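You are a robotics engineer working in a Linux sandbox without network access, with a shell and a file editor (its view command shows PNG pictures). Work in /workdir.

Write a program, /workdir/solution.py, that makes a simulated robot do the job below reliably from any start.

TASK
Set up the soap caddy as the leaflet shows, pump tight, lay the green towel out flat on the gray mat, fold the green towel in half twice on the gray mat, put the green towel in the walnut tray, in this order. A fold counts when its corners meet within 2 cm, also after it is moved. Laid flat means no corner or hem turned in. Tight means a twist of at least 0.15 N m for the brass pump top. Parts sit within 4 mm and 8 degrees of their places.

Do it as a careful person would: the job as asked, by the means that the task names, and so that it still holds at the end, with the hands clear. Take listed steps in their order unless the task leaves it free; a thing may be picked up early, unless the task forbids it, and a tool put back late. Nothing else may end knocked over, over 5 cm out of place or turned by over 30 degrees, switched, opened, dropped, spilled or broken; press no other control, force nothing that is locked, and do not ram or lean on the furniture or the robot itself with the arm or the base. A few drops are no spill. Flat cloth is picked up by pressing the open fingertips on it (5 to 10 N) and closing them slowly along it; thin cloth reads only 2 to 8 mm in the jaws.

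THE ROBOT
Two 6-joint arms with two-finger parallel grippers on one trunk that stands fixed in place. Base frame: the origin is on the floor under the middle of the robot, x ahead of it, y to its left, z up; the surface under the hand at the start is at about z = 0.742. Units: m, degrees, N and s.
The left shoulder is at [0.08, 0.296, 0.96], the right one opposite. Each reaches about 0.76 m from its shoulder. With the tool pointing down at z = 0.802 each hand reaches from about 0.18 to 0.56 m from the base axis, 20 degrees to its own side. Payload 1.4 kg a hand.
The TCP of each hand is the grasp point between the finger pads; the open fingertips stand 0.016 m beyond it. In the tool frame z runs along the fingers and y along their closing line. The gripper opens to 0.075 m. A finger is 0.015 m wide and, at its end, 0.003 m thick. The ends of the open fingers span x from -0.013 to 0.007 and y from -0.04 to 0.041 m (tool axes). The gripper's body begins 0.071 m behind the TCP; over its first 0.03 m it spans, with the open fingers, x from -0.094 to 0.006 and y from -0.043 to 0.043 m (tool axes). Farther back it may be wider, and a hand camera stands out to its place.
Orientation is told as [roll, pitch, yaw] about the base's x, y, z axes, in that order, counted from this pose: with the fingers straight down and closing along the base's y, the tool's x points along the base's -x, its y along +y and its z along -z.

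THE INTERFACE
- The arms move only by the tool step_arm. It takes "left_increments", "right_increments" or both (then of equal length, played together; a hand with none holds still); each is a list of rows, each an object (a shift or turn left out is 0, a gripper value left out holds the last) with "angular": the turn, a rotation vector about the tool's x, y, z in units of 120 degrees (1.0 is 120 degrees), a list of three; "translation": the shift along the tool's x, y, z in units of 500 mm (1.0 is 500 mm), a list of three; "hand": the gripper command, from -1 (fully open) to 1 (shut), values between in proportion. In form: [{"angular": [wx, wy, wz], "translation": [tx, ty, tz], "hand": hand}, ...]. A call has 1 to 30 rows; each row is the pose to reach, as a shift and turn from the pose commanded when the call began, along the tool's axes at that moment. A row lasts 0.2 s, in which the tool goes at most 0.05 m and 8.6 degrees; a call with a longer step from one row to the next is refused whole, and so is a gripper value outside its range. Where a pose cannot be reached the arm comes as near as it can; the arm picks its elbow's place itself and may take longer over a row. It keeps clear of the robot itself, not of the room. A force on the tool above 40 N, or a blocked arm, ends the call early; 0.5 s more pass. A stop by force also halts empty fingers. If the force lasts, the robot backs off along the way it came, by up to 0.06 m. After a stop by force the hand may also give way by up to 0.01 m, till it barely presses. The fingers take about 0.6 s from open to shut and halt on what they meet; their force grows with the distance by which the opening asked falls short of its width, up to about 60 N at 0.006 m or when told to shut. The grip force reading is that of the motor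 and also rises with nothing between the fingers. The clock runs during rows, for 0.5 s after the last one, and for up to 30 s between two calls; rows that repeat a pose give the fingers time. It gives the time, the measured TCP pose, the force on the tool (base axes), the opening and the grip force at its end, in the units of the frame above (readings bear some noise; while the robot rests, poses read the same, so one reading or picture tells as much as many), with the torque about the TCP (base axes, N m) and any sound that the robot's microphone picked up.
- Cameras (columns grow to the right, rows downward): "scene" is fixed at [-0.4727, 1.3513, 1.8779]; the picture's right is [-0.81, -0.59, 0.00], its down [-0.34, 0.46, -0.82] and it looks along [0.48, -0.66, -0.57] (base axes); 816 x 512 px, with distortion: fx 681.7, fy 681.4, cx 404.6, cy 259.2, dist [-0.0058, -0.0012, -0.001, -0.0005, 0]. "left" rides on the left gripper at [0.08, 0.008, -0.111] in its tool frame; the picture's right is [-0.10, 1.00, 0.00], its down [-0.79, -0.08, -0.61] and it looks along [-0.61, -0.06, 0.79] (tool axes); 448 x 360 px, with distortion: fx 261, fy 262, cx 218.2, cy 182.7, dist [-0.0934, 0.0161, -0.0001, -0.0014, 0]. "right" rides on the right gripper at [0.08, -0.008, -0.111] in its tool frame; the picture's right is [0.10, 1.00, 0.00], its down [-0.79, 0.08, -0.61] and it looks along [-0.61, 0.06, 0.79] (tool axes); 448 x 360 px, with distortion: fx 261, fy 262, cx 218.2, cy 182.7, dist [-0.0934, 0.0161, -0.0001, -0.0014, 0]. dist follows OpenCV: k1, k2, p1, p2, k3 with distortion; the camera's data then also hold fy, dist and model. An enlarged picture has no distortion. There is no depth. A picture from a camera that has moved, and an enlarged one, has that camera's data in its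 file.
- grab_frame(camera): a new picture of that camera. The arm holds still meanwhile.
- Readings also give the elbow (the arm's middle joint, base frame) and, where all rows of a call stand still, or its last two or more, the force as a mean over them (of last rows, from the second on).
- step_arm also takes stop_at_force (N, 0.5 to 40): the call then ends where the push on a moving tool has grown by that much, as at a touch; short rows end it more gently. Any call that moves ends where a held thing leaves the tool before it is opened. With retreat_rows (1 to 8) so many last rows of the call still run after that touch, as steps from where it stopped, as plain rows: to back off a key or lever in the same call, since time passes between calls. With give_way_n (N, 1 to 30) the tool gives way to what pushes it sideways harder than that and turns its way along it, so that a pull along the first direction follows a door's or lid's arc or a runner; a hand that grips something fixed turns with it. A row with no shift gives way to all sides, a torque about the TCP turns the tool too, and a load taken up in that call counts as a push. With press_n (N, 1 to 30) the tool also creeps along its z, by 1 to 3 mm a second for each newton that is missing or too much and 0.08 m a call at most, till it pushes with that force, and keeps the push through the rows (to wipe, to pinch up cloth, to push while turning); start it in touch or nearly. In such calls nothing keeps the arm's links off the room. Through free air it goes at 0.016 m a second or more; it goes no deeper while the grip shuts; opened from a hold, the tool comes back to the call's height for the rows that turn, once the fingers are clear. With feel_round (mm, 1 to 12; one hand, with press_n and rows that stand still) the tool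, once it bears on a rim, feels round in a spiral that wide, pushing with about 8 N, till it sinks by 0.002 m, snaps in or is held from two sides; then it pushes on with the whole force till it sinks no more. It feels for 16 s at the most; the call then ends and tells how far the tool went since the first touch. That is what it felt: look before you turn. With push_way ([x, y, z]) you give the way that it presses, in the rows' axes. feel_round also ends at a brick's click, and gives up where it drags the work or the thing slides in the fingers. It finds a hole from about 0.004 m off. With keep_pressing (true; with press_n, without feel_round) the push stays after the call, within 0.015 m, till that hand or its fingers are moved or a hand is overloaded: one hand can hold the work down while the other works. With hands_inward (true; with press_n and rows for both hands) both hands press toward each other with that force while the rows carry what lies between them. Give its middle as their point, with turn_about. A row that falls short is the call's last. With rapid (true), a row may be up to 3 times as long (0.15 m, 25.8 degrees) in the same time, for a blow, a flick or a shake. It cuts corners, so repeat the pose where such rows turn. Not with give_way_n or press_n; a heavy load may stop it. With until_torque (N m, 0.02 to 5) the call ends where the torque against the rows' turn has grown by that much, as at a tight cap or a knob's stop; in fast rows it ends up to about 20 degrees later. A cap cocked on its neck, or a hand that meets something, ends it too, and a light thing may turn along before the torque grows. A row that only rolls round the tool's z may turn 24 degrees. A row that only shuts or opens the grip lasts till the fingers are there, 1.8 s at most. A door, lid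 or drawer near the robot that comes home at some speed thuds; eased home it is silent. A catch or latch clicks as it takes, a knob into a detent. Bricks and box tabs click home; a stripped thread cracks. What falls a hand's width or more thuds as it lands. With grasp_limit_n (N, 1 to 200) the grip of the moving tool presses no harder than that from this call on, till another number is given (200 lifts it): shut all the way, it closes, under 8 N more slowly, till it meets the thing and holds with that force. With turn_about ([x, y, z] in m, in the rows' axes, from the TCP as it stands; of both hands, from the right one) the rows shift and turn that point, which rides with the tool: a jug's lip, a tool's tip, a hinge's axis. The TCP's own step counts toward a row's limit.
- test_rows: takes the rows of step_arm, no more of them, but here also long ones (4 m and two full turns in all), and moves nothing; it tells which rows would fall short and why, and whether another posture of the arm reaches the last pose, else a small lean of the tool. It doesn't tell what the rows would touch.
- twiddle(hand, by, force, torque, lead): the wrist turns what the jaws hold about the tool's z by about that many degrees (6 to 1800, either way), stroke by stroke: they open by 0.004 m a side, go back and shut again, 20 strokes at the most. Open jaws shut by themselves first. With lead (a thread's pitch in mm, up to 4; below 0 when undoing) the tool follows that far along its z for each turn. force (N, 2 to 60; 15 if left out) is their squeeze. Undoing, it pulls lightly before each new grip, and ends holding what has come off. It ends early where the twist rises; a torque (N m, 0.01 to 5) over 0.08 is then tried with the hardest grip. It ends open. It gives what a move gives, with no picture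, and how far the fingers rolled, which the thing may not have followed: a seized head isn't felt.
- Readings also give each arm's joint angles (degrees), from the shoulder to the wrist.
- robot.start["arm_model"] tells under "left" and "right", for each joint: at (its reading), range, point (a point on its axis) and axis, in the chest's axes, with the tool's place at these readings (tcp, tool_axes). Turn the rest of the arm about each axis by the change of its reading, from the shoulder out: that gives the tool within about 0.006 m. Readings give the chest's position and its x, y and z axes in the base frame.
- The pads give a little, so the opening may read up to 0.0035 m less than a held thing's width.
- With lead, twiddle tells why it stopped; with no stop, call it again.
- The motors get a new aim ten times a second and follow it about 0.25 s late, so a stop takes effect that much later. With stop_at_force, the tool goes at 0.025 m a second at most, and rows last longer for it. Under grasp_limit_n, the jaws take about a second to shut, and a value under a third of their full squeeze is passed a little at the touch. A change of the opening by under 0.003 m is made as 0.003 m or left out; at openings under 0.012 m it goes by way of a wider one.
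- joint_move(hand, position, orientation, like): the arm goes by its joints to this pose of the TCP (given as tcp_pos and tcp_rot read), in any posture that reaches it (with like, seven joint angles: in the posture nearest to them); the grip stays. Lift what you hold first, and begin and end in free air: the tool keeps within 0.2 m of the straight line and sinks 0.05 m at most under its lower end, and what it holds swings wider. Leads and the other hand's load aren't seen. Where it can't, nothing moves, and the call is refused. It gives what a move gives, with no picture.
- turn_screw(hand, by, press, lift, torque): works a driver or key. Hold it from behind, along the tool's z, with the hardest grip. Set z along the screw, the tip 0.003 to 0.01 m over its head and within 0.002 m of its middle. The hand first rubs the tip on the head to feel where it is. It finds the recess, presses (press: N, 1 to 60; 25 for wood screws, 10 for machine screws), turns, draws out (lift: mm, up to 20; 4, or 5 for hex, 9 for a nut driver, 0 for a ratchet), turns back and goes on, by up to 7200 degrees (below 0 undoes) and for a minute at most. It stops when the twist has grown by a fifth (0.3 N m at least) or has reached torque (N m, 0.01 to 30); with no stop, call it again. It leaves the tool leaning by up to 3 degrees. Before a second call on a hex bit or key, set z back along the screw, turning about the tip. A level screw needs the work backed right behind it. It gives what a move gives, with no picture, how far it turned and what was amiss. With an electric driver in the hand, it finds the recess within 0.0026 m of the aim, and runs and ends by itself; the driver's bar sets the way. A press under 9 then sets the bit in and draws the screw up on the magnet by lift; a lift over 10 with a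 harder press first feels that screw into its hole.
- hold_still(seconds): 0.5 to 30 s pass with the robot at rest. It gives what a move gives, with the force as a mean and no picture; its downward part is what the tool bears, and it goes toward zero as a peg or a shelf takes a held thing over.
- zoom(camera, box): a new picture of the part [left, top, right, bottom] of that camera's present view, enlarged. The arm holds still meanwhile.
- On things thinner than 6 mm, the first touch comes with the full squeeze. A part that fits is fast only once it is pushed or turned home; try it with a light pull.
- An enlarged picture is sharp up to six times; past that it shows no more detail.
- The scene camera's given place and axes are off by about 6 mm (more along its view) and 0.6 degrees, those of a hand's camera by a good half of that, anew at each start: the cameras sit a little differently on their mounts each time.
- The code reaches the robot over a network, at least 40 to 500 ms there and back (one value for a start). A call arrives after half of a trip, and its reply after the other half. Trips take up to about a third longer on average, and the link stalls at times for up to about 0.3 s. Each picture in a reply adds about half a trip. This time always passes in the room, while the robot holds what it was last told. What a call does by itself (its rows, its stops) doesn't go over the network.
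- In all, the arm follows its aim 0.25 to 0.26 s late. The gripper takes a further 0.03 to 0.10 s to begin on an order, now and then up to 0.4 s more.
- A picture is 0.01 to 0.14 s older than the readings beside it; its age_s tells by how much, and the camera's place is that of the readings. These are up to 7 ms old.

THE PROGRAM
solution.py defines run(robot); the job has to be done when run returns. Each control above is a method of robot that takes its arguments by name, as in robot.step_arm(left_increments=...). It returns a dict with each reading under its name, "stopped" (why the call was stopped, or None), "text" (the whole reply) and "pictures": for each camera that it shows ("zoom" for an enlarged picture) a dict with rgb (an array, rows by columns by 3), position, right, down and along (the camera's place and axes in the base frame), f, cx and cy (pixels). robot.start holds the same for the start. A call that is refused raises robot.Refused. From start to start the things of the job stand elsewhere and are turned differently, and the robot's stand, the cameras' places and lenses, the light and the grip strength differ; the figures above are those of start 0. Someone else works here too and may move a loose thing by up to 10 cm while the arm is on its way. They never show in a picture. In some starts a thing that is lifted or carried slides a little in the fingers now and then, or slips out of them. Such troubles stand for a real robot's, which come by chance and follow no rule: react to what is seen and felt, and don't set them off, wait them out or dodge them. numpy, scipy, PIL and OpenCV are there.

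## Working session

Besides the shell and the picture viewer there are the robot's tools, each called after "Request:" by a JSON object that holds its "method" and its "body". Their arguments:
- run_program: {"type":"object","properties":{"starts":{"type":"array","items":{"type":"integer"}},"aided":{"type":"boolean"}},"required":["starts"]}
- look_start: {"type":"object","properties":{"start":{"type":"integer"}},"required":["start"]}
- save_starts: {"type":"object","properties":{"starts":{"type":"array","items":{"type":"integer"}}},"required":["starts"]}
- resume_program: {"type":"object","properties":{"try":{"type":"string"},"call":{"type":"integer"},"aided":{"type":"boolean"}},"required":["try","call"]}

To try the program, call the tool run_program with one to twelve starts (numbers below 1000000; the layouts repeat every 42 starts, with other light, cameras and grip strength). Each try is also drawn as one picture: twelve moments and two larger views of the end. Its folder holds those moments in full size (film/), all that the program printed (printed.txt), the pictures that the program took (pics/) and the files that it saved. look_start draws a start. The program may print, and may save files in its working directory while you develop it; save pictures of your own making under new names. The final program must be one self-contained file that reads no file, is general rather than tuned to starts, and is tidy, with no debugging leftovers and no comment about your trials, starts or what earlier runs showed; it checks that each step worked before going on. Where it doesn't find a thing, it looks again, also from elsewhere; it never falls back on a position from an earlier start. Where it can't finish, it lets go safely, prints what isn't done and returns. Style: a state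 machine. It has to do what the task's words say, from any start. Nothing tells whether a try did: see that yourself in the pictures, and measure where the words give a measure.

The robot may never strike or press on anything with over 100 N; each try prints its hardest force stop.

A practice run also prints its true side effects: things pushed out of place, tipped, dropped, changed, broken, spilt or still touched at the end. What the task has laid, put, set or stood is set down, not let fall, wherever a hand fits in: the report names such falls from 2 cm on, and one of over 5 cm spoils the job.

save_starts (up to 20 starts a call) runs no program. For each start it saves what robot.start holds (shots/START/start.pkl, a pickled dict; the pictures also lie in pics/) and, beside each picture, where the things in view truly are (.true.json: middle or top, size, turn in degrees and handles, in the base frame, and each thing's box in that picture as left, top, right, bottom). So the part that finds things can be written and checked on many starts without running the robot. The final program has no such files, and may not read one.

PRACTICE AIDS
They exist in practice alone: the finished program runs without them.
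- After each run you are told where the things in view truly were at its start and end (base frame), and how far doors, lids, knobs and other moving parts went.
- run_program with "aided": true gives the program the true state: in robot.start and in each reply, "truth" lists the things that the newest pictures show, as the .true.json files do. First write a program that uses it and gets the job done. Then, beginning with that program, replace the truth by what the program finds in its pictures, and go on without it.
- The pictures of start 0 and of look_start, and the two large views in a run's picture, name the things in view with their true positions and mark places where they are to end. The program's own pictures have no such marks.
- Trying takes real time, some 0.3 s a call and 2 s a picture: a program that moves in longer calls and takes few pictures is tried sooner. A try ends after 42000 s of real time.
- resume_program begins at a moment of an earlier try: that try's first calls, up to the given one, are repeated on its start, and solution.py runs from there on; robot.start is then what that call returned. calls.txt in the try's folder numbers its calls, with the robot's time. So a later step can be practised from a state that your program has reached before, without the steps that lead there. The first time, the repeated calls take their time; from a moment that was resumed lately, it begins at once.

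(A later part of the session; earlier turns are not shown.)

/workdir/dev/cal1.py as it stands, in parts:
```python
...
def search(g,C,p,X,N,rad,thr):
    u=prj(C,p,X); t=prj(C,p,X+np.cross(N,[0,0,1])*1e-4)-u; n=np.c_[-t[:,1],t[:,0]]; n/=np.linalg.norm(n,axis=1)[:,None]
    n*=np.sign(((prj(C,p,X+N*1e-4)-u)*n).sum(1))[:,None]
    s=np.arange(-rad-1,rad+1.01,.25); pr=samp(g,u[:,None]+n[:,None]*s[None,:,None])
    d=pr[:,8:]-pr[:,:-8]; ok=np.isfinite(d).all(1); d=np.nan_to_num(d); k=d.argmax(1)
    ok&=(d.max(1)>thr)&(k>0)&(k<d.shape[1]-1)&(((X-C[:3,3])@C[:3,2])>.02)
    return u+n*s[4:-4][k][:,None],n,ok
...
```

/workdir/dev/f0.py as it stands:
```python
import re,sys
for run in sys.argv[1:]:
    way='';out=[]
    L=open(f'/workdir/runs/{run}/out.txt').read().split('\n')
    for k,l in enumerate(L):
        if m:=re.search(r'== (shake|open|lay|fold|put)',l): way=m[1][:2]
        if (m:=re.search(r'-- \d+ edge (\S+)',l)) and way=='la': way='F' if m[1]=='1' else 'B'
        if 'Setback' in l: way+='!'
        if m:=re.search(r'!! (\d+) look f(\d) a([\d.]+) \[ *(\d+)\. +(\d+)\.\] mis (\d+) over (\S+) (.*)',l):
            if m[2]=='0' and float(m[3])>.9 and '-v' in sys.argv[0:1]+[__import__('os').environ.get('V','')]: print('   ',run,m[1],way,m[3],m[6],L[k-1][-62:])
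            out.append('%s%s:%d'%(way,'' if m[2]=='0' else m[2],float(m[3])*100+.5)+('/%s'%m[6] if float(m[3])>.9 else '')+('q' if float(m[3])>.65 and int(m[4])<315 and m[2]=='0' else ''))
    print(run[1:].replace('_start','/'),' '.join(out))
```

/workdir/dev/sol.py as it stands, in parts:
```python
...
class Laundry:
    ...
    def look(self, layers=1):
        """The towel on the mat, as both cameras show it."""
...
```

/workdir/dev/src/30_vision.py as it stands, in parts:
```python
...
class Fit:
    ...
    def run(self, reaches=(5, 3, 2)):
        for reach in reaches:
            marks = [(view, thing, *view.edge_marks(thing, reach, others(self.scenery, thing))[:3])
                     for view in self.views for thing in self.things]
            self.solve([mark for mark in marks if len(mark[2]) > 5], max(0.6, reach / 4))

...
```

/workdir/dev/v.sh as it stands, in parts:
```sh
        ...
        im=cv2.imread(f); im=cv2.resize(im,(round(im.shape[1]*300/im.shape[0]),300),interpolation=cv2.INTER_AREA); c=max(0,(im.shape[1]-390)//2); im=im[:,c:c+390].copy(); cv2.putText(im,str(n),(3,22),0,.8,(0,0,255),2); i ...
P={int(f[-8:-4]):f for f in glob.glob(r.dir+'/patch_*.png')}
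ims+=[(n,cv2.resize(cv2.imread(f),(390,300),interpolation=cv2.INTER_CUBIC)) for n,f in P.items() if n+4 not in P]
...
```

Request:
{"method": "run_program", "body": {"starts": [2,39,10,11,22,14,8,9,12,25,32,21], "aided": true}}

```text
start 2: the program ran to its end; ended at 425 s after 293 calls; force stops 0; side effects: none; picture: runs/053_start2/film.png
truly, at the start (base frame, m): square soap bottle middle [0.558, 0.449, 0.785], turned -113.0 degrees; votive candle middle [0.386, 0.5, 0.765], turned 49.0 degrees; soap dish middle [0.296, 0.512, 0.749], turned -178.0 degrees; guest soap middle [0.265, 0.345, 0.751], turned 9.0 degrees; brass pump top middle [0.537, 0.58, 0.755], turned -14.0 degrees; green towel middle [0.565, -0.304, 0.76], its own corners [[0.577, -0.208, 0.743], [0.514, -0.298, 0.743], [0.47, -0.414, 0.761], [0.648, -0.229, 0.743]], 36% lying open; gray mat top [0.405, 0.055, 0.742], turned -90.0 degrees; walnut tray top [0.352, -0.334, 0.746], turned -107.0 degrees; pump stand middle [0.474, 0.529, 0.76], turned -98.0 degrees; marble soap caddy middle [0.4, 0.36, 0.751], turned -90.0 degrees; walnut tray middle [0.352, -0.334, 0.751], turned -107.0 degrees
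truly, at the end (base frame, m): square soap bottle middle [0.494, 0.393, 0.776], turned -91.0 degrees; votive candle middle [0.386, 0.5, 0.765], turned 49.0 degrees; soap dish middle [0.296, 0.512, 0.749], turned -178.0 degrees; guest soap middle [0.265, 0.345, 0.751], turned 9.0 degrees; brass pump top middle [0.537, 0.58, 0.755], turned -14.0 degrees; green towel middle [0.565, -0.304, 0.76], its own corners [[0.577, -0.208, 0.743], [0.514, -0.298, 0.743], [0.47, -0.414, 0.761], [0.648, -0.229, 0.743]], 36% lying open; gray mat top [0.405, 0.055, 0.742], turned -90.0 degrees; walnut tray top [0.352, -0.334, 0.746], turned -107.0 degrees; walnut tray middle [0.352, -0.334, 0.751], turned -107.0 degrees; marble soap caddy middle [0.4, 0.36, 0.751], turned -90.0 degrees; pump stand middle [0.474, 0.529, 0.76], turned -98.0 degrees; soap caddy leaflet middle [0.728, 0.231, 0.873], turned -96.0 degrees
Not done: bottle in its pocket, pump on and tight, candle in its pocket, dish in its pocke

start 39: the program ran to its end; ended at 2025 s after 979 calls; force stops 0; side effects: none; picture: runs/053_start39/film.png
truly, at the start (base frame, m): square soap bottle middle [0.229, 0.662, 0.785], turned -5.0 degrees; votive candle middle [0.221, 0.473, 0.765], turned -93.0 degrees; soap dish middle [0.242, 0.585, 0.749], turned -12.0 degrees; guest soap middle [0.21, 0.4, 0.751], turned 13.0 degrees; brass pump top middle [0.505, 0.511, 0.759], turned -128.0 degrees; green towel middle [0.548, -0.214, 0.759], its own corners [[0.513, -0.127, 0.743], [0.497, -0.239, 0.743], [0.525, -0.322, 0.765], [0.603, -0.108, 0.743]], 34% lying open; gray mat top [0.355, 0.155, 0.742], turned -90.0 degrees; walnut tray top [0.32, -0.202, 0.746], turned -85.0 degrees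; marble soap caddy middle [0.35, 0.46, 0.751], turned -90.0 degrees; walnut tray middle [0.32, -0.202, 0.751], turned -85.0 degrees; pump stand middle [0.491, 0.474, 0.76], turned -113.0 degrees
truly, at the end (base frame, m): square soap bottle middle [0.383, 0.494, 0.793], turned -92.0 degrees; votive candle middle [0.383, 0.423, 0.779], turned -145.0 degrees; soap dish middle [0.317, 0.46, 0.765], turned -90.0 degrees; guest soap middle [0.317, 0.459, 0.776], turned -91.0 degrees; brass pump top middle [0.392, 0.491, 0.831], turned -19.0 degrees; green towel middle [0.322, -0.21, 0.758], its own corners [[0.399, -0.274, 0.766], [0.401, -0.27, 0.749], [0.396, -0.283, 0.753], [0.405, -0.283, 0.759]], 26% lying open; gray mat top [0.355, 0.155, 0.742], turned -90.0 degrees; walnut tray top [0.32, -0.202, 0.746], turned -85.0 degrees; walnut tray middle [0.32, -0.202, 0.751], turned -85.0 degrees; marble soap caddy middle [0.35, 0.46, 0.751], turned -91.0 degrees; pump stand middle [0.491, 0.474, 0.76], turned -113.0 degrees; soap caddy leaflet middle [0.699, 0.286, 0.873], turned -95.0 degrees
All done

start 10: the program ran to its end; ended at 1643 s after 899 calls; force stops 0; side effects: none; picture: runs/053_start10/film.png
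truly, at the start (base frame, m): square soap bottle middle [0.33, 0.628, 0.785], turned -167.0 degrees; votive candle middle [0.52, 0.59, 0.765], turned -70.0 degrees; soap dish middle [0.221, 0.541, 0.749], turned 107.0 degrees; guest soap middle [0.228, 0.404, 0.751], turned 6.0 degrees; brass pump top middle [0.294, 0.533, 0.755], turned 3.0 degrees; green towel middle [0.573, -0.275, 0.758], its own corners [[0.59, -0.179, 0.743], [0.518, -0.265, 0.743], [0.477, -0.411, 0.747], [0.672, -0.206, 0.743]], 39% lying open; gray mat top [0.355, 0.105, 0.742], turned -90.0 degrees; walnut tray top [0.287, -0.288, 0.746], turned -101.0 degrees; pump stand middle [0.399, 0.533, 0.76], turned -90.0 degrees; marble soap caddy middle [0.35, 0.41, 0.751], turned -90.0 degrees; walnut tray middle [0.287, -0.288, 0.751], turned -101.0 degrees
truly, at the end (base frame, m): square soap bottle middle [0.383, 0.444, 0.793], turned 179.0 degrees; votive candle middle [0.383, 0.374, 0.779], turned -66.0 degrees; soap dish middle [0.318, 0.41, 0.765], turned -90.0 degrees; guest soap middle [0.318, 0.411, 0.776], turned -90.0 degrees; brass pump top middle [0.375, 0.44, 0.831], turned -152.0 degrees; green towel middle [0.436, 0.093, 0.748], its own corners [[0.492, 0.275, 0.745], [0.501, -0.082, 0.747], [0.493, -0.088, 0.755], [0.495, 0.267, 0.752]], 52% lying open; gray mat top [0.355, 0.105, 0.742], turned -90.0 degrees; walnut tray top [0.287, -0.288, 0.746], turned -101.0 degrees; walnut tray middle [0.287, -0.288, 0.751], turned -101.0 degrees; marble soap caddy middle [0.35, 0.41, 0.751], turned -90.0 degrees; pump stand middle [0.399, 0.533, 0.76], turned -90.0 degrees; soap caddy leaflet middle [0.632, 0.328, 0.873], turned -93.0 degrees
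Not done: first fold, second fold, towel in the tray

start 11: the program ran to its end; ended at 991 s after 614 calls; force stops 1, the hardest at 68 N; side effects: none; picture: runs/053_start11/film.png
truly, at the start (base frame, m): square soap bottle middle [0.358, 0.628, 0.785], turned 11.0 degrees; votive candle middle [0.301, 0.439, 0.765], turned -65.0 degrees; soap dish middle [0.307, 0.554, 0.749], turned -1.0 degrees; guest soap middle [0.319, 0.368, 0.751], turned -10.0 degrees; brass pump top middle [0.479, 0.624, 0.755], turned 40.0 degrees; green towel middle [0.613, -0.298, 0.758], its own corners [[0.58, -0.21, 0.743], [0.562, -0.32, 0.743], [0.584, -0.387, 0.762], [0.64, -0.189, 0.743]], 34% lying open; gray mat top [0.455, 0.105, 0.742], turned -90.0 degrees; walnut tray top [0.376, -0.259, 0.746], turned -88.0 degrees; marble soap caddy middle [0.45, 0.41, 0.751], turned -90.0 degrees; pump stand middle [0.499, 0.533, 0.76], turned -90.0 degrees; walnut tray middle [0.376, -0.259, 0.751], turned -88.0 degrees
truly, at the end (base frame, m): square soap bottle middle [0.543, 0.444, 0.779], turned 180.0 degrees; votive candle middle [0.484, 0.372, 0.785], turned -89.0 degrees; soap dish middle [0.418, 0.41, 0.765], turned -90.0 degrees; guest soap middle [0.419, 0.41, 0.776], turned -90.0 degrees; brass pump top middle [0.581, 0.441, 0.772], turned -35.0 degrees; green towel middle [0.377, -0.265, 0.757], its own corners [[0.448, -0.346, 0.753], [0.449, -0.347, 0.759], [0.449, -0.335, 0.772], [0.45, -0.332, 0.749]], 26% lying open; gray mat top [0.455, 0.105, 0.742], turned -90.0 degrees; walnut tray top [0.376, -0.259, 0.746], turned -88.0 degrees; walnut tray middle [0.376, -0.259, 0.751], turned -88.0 degrees; marble soap caddy middle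 [0.45, 0.41, 0.751], turned -90.0 degrees; pump stand middle [0.5, 0.533, 0.76], turned -91.0 degrees
All done

start 22: the program ran to its end; ended at 2060 s after 1209 calls; force stops 0; side effects: none; picture: runs/053_start22/film.png
truly, at the start (base frame, m): square soap bottle middle [0.431, 0.474, 0.785], turned 154.0 degrees; votive candle middle [0.531, 0.501, 0.765], turned -5.0 degrees; soap dish middle [0.327, 0.409, 0.749], turned 138.0 degrees; guest soap middle [0.306, 0.226, 0.751], turned 25.0 degrees; brass pump top middle [0.552, 0.393, 0.755], turned -173.0 degrees; green towel middle [0.604, -0.465, 0.76], its own corners [[0.601, -0.357, 0.743], [0.552, -0.466, 0.743], [0.525, -0.601, 0.754], [0.682, -0.384, 0.743]], 38% lying open; gray mat top [0.455, -0.045, 0.742], turned -90.0 degrees; walnut tray top [0.384, -0.411, 0.746], turned -80.0 degrees; pump stand middle [0.516, 0.382, 0.76], turned -90.0 degrees; marble soap caddy middle [0.45, 0.26, 0.751], turned -90.0 degrees; walnut tray middle [0.384, -0.411, 0.751], turned -80.0 degrees
truly, at the end (base frame, m): square soap bottle middle [0.483, 0.294, 0.793], turned 89.0 degrees; votive candle middle [0.483, 0.224, 0.779], turned -127.0 degrees; soap dish middle [0.417, 0.26, 0.765], turned 90.0 degrees; guest soap middle [0.417, 0.259, 0.776], turned -90.0 degrees; brass pump top middle [0.489, 0.289, 0.831], turned -41.0 degrees; green towel middle [0.45, -0.049, 0.746], its own corners [[0.413, -0.219, 0.746], [0.308, 0.119, 0.747], [0.564, 0.128, 0.747], [0.596, -0.208, 0.745]], 91% lying open; gray mat top [0.455, -0.045, 0.742], turned -90.0 degrees; walnut tray top [0.384, -0.411, 0.746], turned -80.0 degrees; marble soap caddy middle [0.45, 0.26, 0.751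], turned -90.0 degrees; walnut tray middle [0.384, -0.411, 0.751], turned -80.0 degrees; pump stand middle [0.513, 0.381, 0.76], turned -86.0 degrees
Not done: towel flat on the mat, first fold, second fold, towel in the tray

start 14: the program ran to its end; ended at 961 s after 620 calls; force stops 0; side effects: none; picture: runs/053_start14/film.png
truly, at the start (base frame, m): square soap bottle middle [0.646, 0.379, 0.785], turned 95.0 degrees; votive candle middle [0.345, 0.326, 0.765], turned -92.0 degrees; soap dish middle [0.423, 0.425, 0.749], turned -4.0 degrees; guest soap middle [0.369, 0.264, 0.751], turned -4.0 degrees; brass pump top middle [0.431, 0.54, 0.755], turned 115.0 degrees; green towel middle [0.664, -0.381, 0.759], its own corners [[0.678, -0.288, 0.743], [0.609, -0.37, 0.743], [0.566, -0.475, 0.775], [0.764, -0.311, 0.743]], 37% lying open; gray mat top [0.505, 0.005, 0.742], turned -90.0 degrees; walnut tray top [0.457, -0.381, 0.746], turned -82.0 degrees; pump stand middle [0.549, 0.433, 0.76], turned -90.0 degrees; marble soap caddy middle [0.5, 0.31, 0.751], turned -90.0 degrees; walnut tray middle [0.457, -0.381, 0.751], turned -82.0 degrees
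truly, at the end (base frame, m): square soap bottle middle [0.533, 0.344, 0.793], turned 89.0 degrees; votive candle middle [0.534, 0.273, 0.779], turned -123.0 degrees; soap dish middle [0.467, 0.31, 0.765], turned -90.0 degrees; guest soap middle [0.469, 0.31, 0.776], turned -91.0 degrees; brass pump top middle [0.528, 0.337, 0.831], turned -123.0 degrees; green towel middle [0.452, -0.385, 0.758], its own corners [[0.497, -0.287, 0.758], [0.48, -0.286, 0.755], [0.482, -0.286, 0.749], [0.502, -0.295, 0.77]], 27% lying open; gray mat top [0.505, 0.005, 0.742], turned -90.0 degrees; walnut tray top [0.457, -0.381, 0.746], turned -82.0 degrees; walnut tray middle [0.457, -0.381, 0.751], turned -82.0 degrees; marble soap caddy middle [0.5, 0.31, 0.751], turned -90.0 degrees; pump stand middle [0.549, 0.433, 0.76], turned -90.0 degrees
All done

start 8: the program ran to its end; ended at 1942 s after 947 calls; force stops 0; side effects: none; picture: runs/053_start8/film.png
truly, at the start (base frame, m): square soap bottle middle [0.229, 0.538, 0.785], turned 28.0 degrees; votive candle middle [0.473, 0.274, 0.765], turned 50.0 degrees; soap dish middle [0.22, 0.403, 0.749], turned 9.0 degrees; guest soap middle [0.22, 0.306, 0.751], turned -3.0 degrees; brass pump top middle [0.513, 0.38, 0.755], turned -4.0 degrees; green towel middle [0.505, -0.375, 0.759], its own corners [[0.527, -0.296, 0.743], [0.451, -0.368, 0.743], [0.441, -0.436, 0.769], [0.601, -0.3, 0.743]], 31% lying open; gray mat top [0.355, 0.005, 0.742], turned -90.0 degrees; walnut tray top [0.29, -0.381, 0.746], turned -78.0 degrees; pump stand middle [0.399, 0.433, 0.76], turned -90.0 degrees; marble soap caddy middle [0.35, 0.31, 0.751], turned -90.0 degrees; walnut tray middle [0.29, -0.381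, 0.751], turned -78.0 degrees
truly, at the end (base frame, m): square soap bottle middle [0.383, 0.344, 0.793], turned -1.0 degrees; votive candle middle [0.384, 0.273, 0.779], turned 21.0 degrees; soap dish middle [0.317, 0.31, 0.765], turned -90.0 degrees; guest soap middle [0.317, 0.31, 0.776], turned -90.0 degrees; brass pump top middle [0.374, 0.342, 0.831], turned -169.0 degrees; green towel middle [0.434, 0.013, 0.748], its own corners [[0.523, -0.145, 0.756], [0.472, 0.199, 0.755], [0.477, 0.19, 0.745], [0.509, -0.165, 0.745]], 52% lying open; gray mat top [0.355, 0.005, 0.742], turned -90.0 degrees; walnut tray top [0.29, -0.381, 0.746], turned -78.0 degrees; marble soap caddy middle [0.35, 0.31, 0.751], turned -90.0 degrees; walnut tray middle [0.29, -0.381, 0.751], turned -78.0 degrees; pump stand middle [0.399, 0.433, 0.76], turned -90.0 degrees; soap caddy leaflet middle [0.667, 0.19, 0.873], turned -94.0 degrees
Not done: first fold, second fold, towel in the tray

start 9: the program ran to its end; ended at 1864 s after 1106 calls; force stops 0; side effects: none; picture: runs/053_start9/film.png
truly, at the start (base frame, m): square soap bottle middle [0.284, 0.532, 0.785], turned 97.0 degrees; votive candle middle [0.537, 0.582, 0.765], turned 111.0 degrees; soap dish middle [0.207, 0.407, 0.749], turned -7.0 degrees; guest soap middle [0.229, 0.332, 0.751], turned -1.0 degrees; brass pump top middle [0.562, 0.42, 0.755], turned -134.0 degrees; green towel middle [0.539, -0.334, 0.758], its own corners [[0.501, -0.247, 0.743], [0.488, -0.357, 0.743], [0.515, -0.427, 0.761], [0.577, -0.224, 0.743]], 34% lying open; gray mat top [0.355, 0.055, 0.742], turned -90.0 degrees; walnut tray top [0.296, -0.329, 0.746], turned -89.0 degrees; marble soap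 caddy middle [0.35, 0.36, 0.751], turned -90.0 degrees; pump stand middle [0.399, 0.483, 0.76], turned -90.0 degrees; walnut tray middle [0.296, -0.329, 0.751], turned -89.0 degrees; soap caddy leaflet middle [0.657, 0.119, 0.873], turned -87.0 degrees
truly, at the end (base frame, m): square soap bottle middle [0.383, 0.393, 0.793], turned 87.0 degrees; votive candle middle [0.381, 0.323, 0.779], turned 145.0 degrees; soap dish middle [0.318, 0.361, 0.765], turned -91.0 degrees; guest soap middle [0.317, 0.361, 0.776], turned -91.0 degrees; brass pump top middle [0.392, 0.391, 0.831], turned -19.0 degrees; green towel middle [0.295, 0.061, 0.75], its own corners [[0.442, 0.116, 0.745], [0.247, -0.151, 0.745], [0.396, -0.008, 0.747], [0.255, 0.282, 0.754]], 57% lying open; gray mat top [0.355, 0.055, 0.742], turned -90.0 degrees; walnut tray top [0.296, -0.329, 0.746], turned -89.0 degrees; marble soap caddy middle [0.35, 0.36, 0.751], turned -92.0 degrees; walnut tray middle [0.296, -0.329, 0.751], turned -89.0 degrees; pump stand middle [0.399, 0.483, 0.76], turned -90.0 degrees; soap caddy leaflet middle [0.657, 0.119, 0.873], turned -87.0 degrees
Not done: towel flat on the mat, first fold, second fold, towel in the tray

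start 12: the program ran to its end; ended at 1832 s after 953 calls; force stops 0; side effects: none; picture: runs/053_start12/film.png
truly, at the start (base frame, m): square soap bottle middle [0.434, 0.527, 0.785], turned -43.0 degrees; votive candle middle [0.262, 0.546, 0.765], turned 106.0 degrees; soap dish middle [0.311, 0.437, 0.749], turned 2.0 degrees; guest soap middle [0.282, 0.282, 0.751], turned 7.0 degrees; brass pump top middle [0.537, 0.399, 0.755], turned -71.0 degrees; green towel middle [0.565, -0.361, 0.759], its own corners [[0.542, -0.27, 0.743], [0.512, -0.379, 0.743], [0.535, -0.451, 0.761], [0.604, -0.257, 0.743]], 33% lying open; gray mat top [0.405, 0.005, 0.742], turned -90.0 degrees; walnut tray top [0.321, -0.353, 0.746], turned -96.0 degrees; pump stand middle [0.449, 0.433, 0.76], turned -90.0 degrees; marble soap caddy middle [0.4, 0.31, 0.751], turned -90.0 degrees; walnut tray middle [0.321, -0.353, 0.751], turned -96.0 degrees
truly, at the end (base frame, m): square soap bottle middle [0.433, 0.344, 0.793], turned -92.0 degrees; votive candle middle [0.433, 0.273, 0.779], turned 50.0 degrees; soap dish middle [0.368, 0.31, 0.765], turned -90.0 degrees; guest soap middle [0.369, 0.311, 0.776], turned 90.0 degrees; brass pump top middle [0.442, 0.341, 0.831], turned -16.0 degrees; green towel middle [0.429, -0.001, 0.754], its own corners [[0.494, 0.085, 0.745], [0.467, 0.081, 0.771], [0.477, 0.085, 0.757], [0.49, 0.094, 0.751]], 27% lying open; gray mat top [0.405, 0.005, 0.742], turned -90.0 degrees; walnut tray top [0.321, -0.353, 0.746], turned -96.0 degrees; marble soap caddy middle [0.4, 0.31, 0.751], turned -90.0 degrees; walnut tray middle [0.321, -0.353, 0.751], turned -96.0 degrees; pump stand middle [0.449, 0.433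, 0.76], turned -90.0 degrees; soap caddy leaflet middle [0.687, 0.124, 0.873], turned -92.0 degrees
Not done: second fold, towel in the tray

start 25: the program ran to its end; ended at 930 s after 628 calls; force stops 0; side effects: none; picture: runs/053_start25/film.png
truly, at the start (base frame, m): square soap bottle middle [0.273, 0.539, 0.785], turned 72.0 degrees; votive candle middle [0.259, 0.463, 0.765], turned -108.0 degrees; soap dish middle [0.359, 0.638, 0.749], turned 141.0 degrees; guest soap middle [0.243, 0.357, 0.751], turned 1.0 degrees; brass pump top middle [0.539, 0.515, 0.755], turned -65.0 degrees; green towel middle [0.55, -0.257, 0.761], its own corners [[0.522, -0.164, 0.743], [0.488, -0.275, 0.743], [0.529, -0.305, 0.786], [0.589, -0.159, 0.743]], 35% lying open; gray mat top [0.405, 0.105, 0.742], turned -90.0 degrees; walnut tray top [0.339, -0.244, 0.746], turned -85.0 degrees; walnut tray middle [0.339, -0.244, 0.751], turned -85.0 degrees; pump stand middle [0.449, 0.533, 0.76], turned -90.0 degrees; marble soap caddy middle [0.4, 0.41, 0.751], turned -90.0 degrees
truly, at the end (base frame, m): square soap bottle middle [0.433, 0.444, 0.793], turned -1.0 degrees; votive candle middle [0.434, 0.373, 0.779], turned -171.0 degrees; soap dish middle [0.367, 0.41, 0.765], turned -90.0 degrees; guest soap middle [0.367, 0.41, 0.776], turned -90.0 degrees; brass pump top middle [0.424, 0.442, 0.831], turned -168.0 degrees; green towel middle [0.337, -0.236, 0.758], its own corners [[0.412, -0.311, 0.759], [0.411, -0.315, 0.751], [0.408, -0.301, 0.749], [0.416, -0.295, 0.769]], 27% lying open; gray mat top [0.405, 0.105, 0.742], turned -90.0 degrees; walnut tray top [0.339, -0.244, 0.746], turned -85.0 degrees; walnut tray middle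 [0.339, -0.244, 0.751], turned -85.0 degrees; marble soap caddy middle [0.4, 0.41, 0.751], turned -90.0 degrees; pump stand middle [0.449, 0.533, 0.76], turned -90.0 degrees
All done

start 32: the program ran to its end; ended at 786 s after 533 calls; force stops 0; side effects: none; picture: runs/053_start32/film.png
truly, at the start (base frame, m): square soap bottle middle [0.292, 0.58, 0.785], turned 96.0 degrees; votive candle middle [0.413, 0.565, 0.765], turned -151.0 degrees; soap dish middle [0.332, 0.482, 0.749], turned 8.0 degrees; guest soap middle [0.31, 0.33, 0.751], turned 15.0 degrees; brass pump top middle [0.609, 0.504, 0.755], turned 75.0 degrees; green towel middle [0.622, -0.305, 0.759], its own corners [[0.647, -0.226, 0.743], [0.568, -0.295, 0.743], [0.542, -0.355, 0.761], [0.727, -0.235, 0.743]], 32% lying open; gray mat top [0.455, 0.055, 0.742], turned -90.0 degrees; walnut tray top [0.385, -0.319, 0.746], turned -75.0 degrees; pump stand middle [0.499, 0.483, 0.76], turned -90.0 degrees; marble soap caddy middle [0.45, 0.36, 0.751], turned -90.0 degrees; walnut tray middle [0.385, -0.319, 0.751], turned -75.0 degrees
truly, at the end (base frame, m): square soap bottle middle [0.483, 0.394, 0.793], turned 89.0 degrees; votive candle middle [0.483, 0.323, 0.779], turned 111.0 degrees; soap dish middle [0.418, 0.36, 0.765], turned -90.0 degrees; guest soap middle [0.419, 0.362, 0.776], turned 90.0 degrees; brass pump top middle [0.489, 0.387, 0.831], turned -47.0 degrees; green towel middle [0.37, -0.311, 0.759], its own corners [[0.455, -0.377, 0.759], [0.441, -0.378, 0.755], [0.439, -0.374, 0.749], [0.455, -0.368, 0.775]], 27% lying open; gray mat top [0.455, 0.055, 0.742], turned -90.0 degrees; walnut tray top [0.385, -0.319, 0.746],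 turned -75.0 degrees; walnut tray middle [0.385, -0.319, 0.751], turned -75.0 degrees; marble soap caddy middle [0.45, 0.36, 0.751], turned -90.0 degrees; pump stand middle [0.499, 0.483, 0.76], turned -90.0 degrees
All done

start 21: the program ran to its end; ended at 1344 s after 1015 calls; force stops 0; side effects: none; picture: runs/053_start21/film.png
truly, at the start (base frame, m): square soap bottle middle [0.692, 0.431, 0.785], turned 5.0 degrees; votive candle middle [0.384, 0.33, 0.765], turned -102.0 degrees; soap dish middle [0.362, 0.415, 0.749], turned -8.0 degrees; guest soap middle [0.358, 0.251, 0.751], turned 3.0 degrees; brass pump top middle [0.47, 0.453, 0.755], turned -52.0 degrees; green towel middle [0.63, -0.358, 0.758], its own corners [[0.615, -0.262, 0.743], [0.58, -0.37, 0.743], [0.583, -0.458, 0.763], [0.69, -0.251, 0.743]], 34% lying open; gray mat top [0.505, 0.005, 0.742], turned -90.0 degrees; walnut tray top [0.421, -0.377, 0.746], turned -98.0 degrees; marble soap caddy middle [0.5, 0.31, 0.751], turned -90.0 degrees; pump stand middle [0.549, 0.433, 0.76], turned -90.0 degrees; walnut tray middle [0.421, -0.377, 0.751], turned -98.0 degrees
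truly, at the end (base frame, m): square soap bottle middle [0.534, 0.343, 0.793], turned -2.0 degrees; votive candle middle [0.532, 0.272, 0.779], turned 54.0 degrees; soap dish middle [0.47, 0.311, 0.768], turned -91.0 degrees; guest soap middle [0.467, 0.31, 0.779], turned -90.0 degrees; brass pump top middle [0.525, 0.341, 0.831], turned -169.0 degrees; green towel middle [0.63, -0.358, 0.758], its own corners [[0.615, -0.262, 0.743], [0.58, -0.37, 0.743], [0.583, -0.458, 0.763], [0.69, -0.251, 0.743]], 34% lying open; gray mat top [0.505, 0.005, 0.742], turned -90.0 degrees; walnut tray top [0.421, -0.377, 0.746], turned -98.0 degrees; walnut tray middle [0.421, -0.377, 0.751], turned -98.0 degrees; marble soap caddy middle [0.499, 0.31, 0.751], turned -92.0 degrees; pump stand middle [0.549, 0.433, 0.76], turned -90.0 degrees
Not done: soap in the dish, towel flat on the mat, first fold, second fold, towel in the t
```

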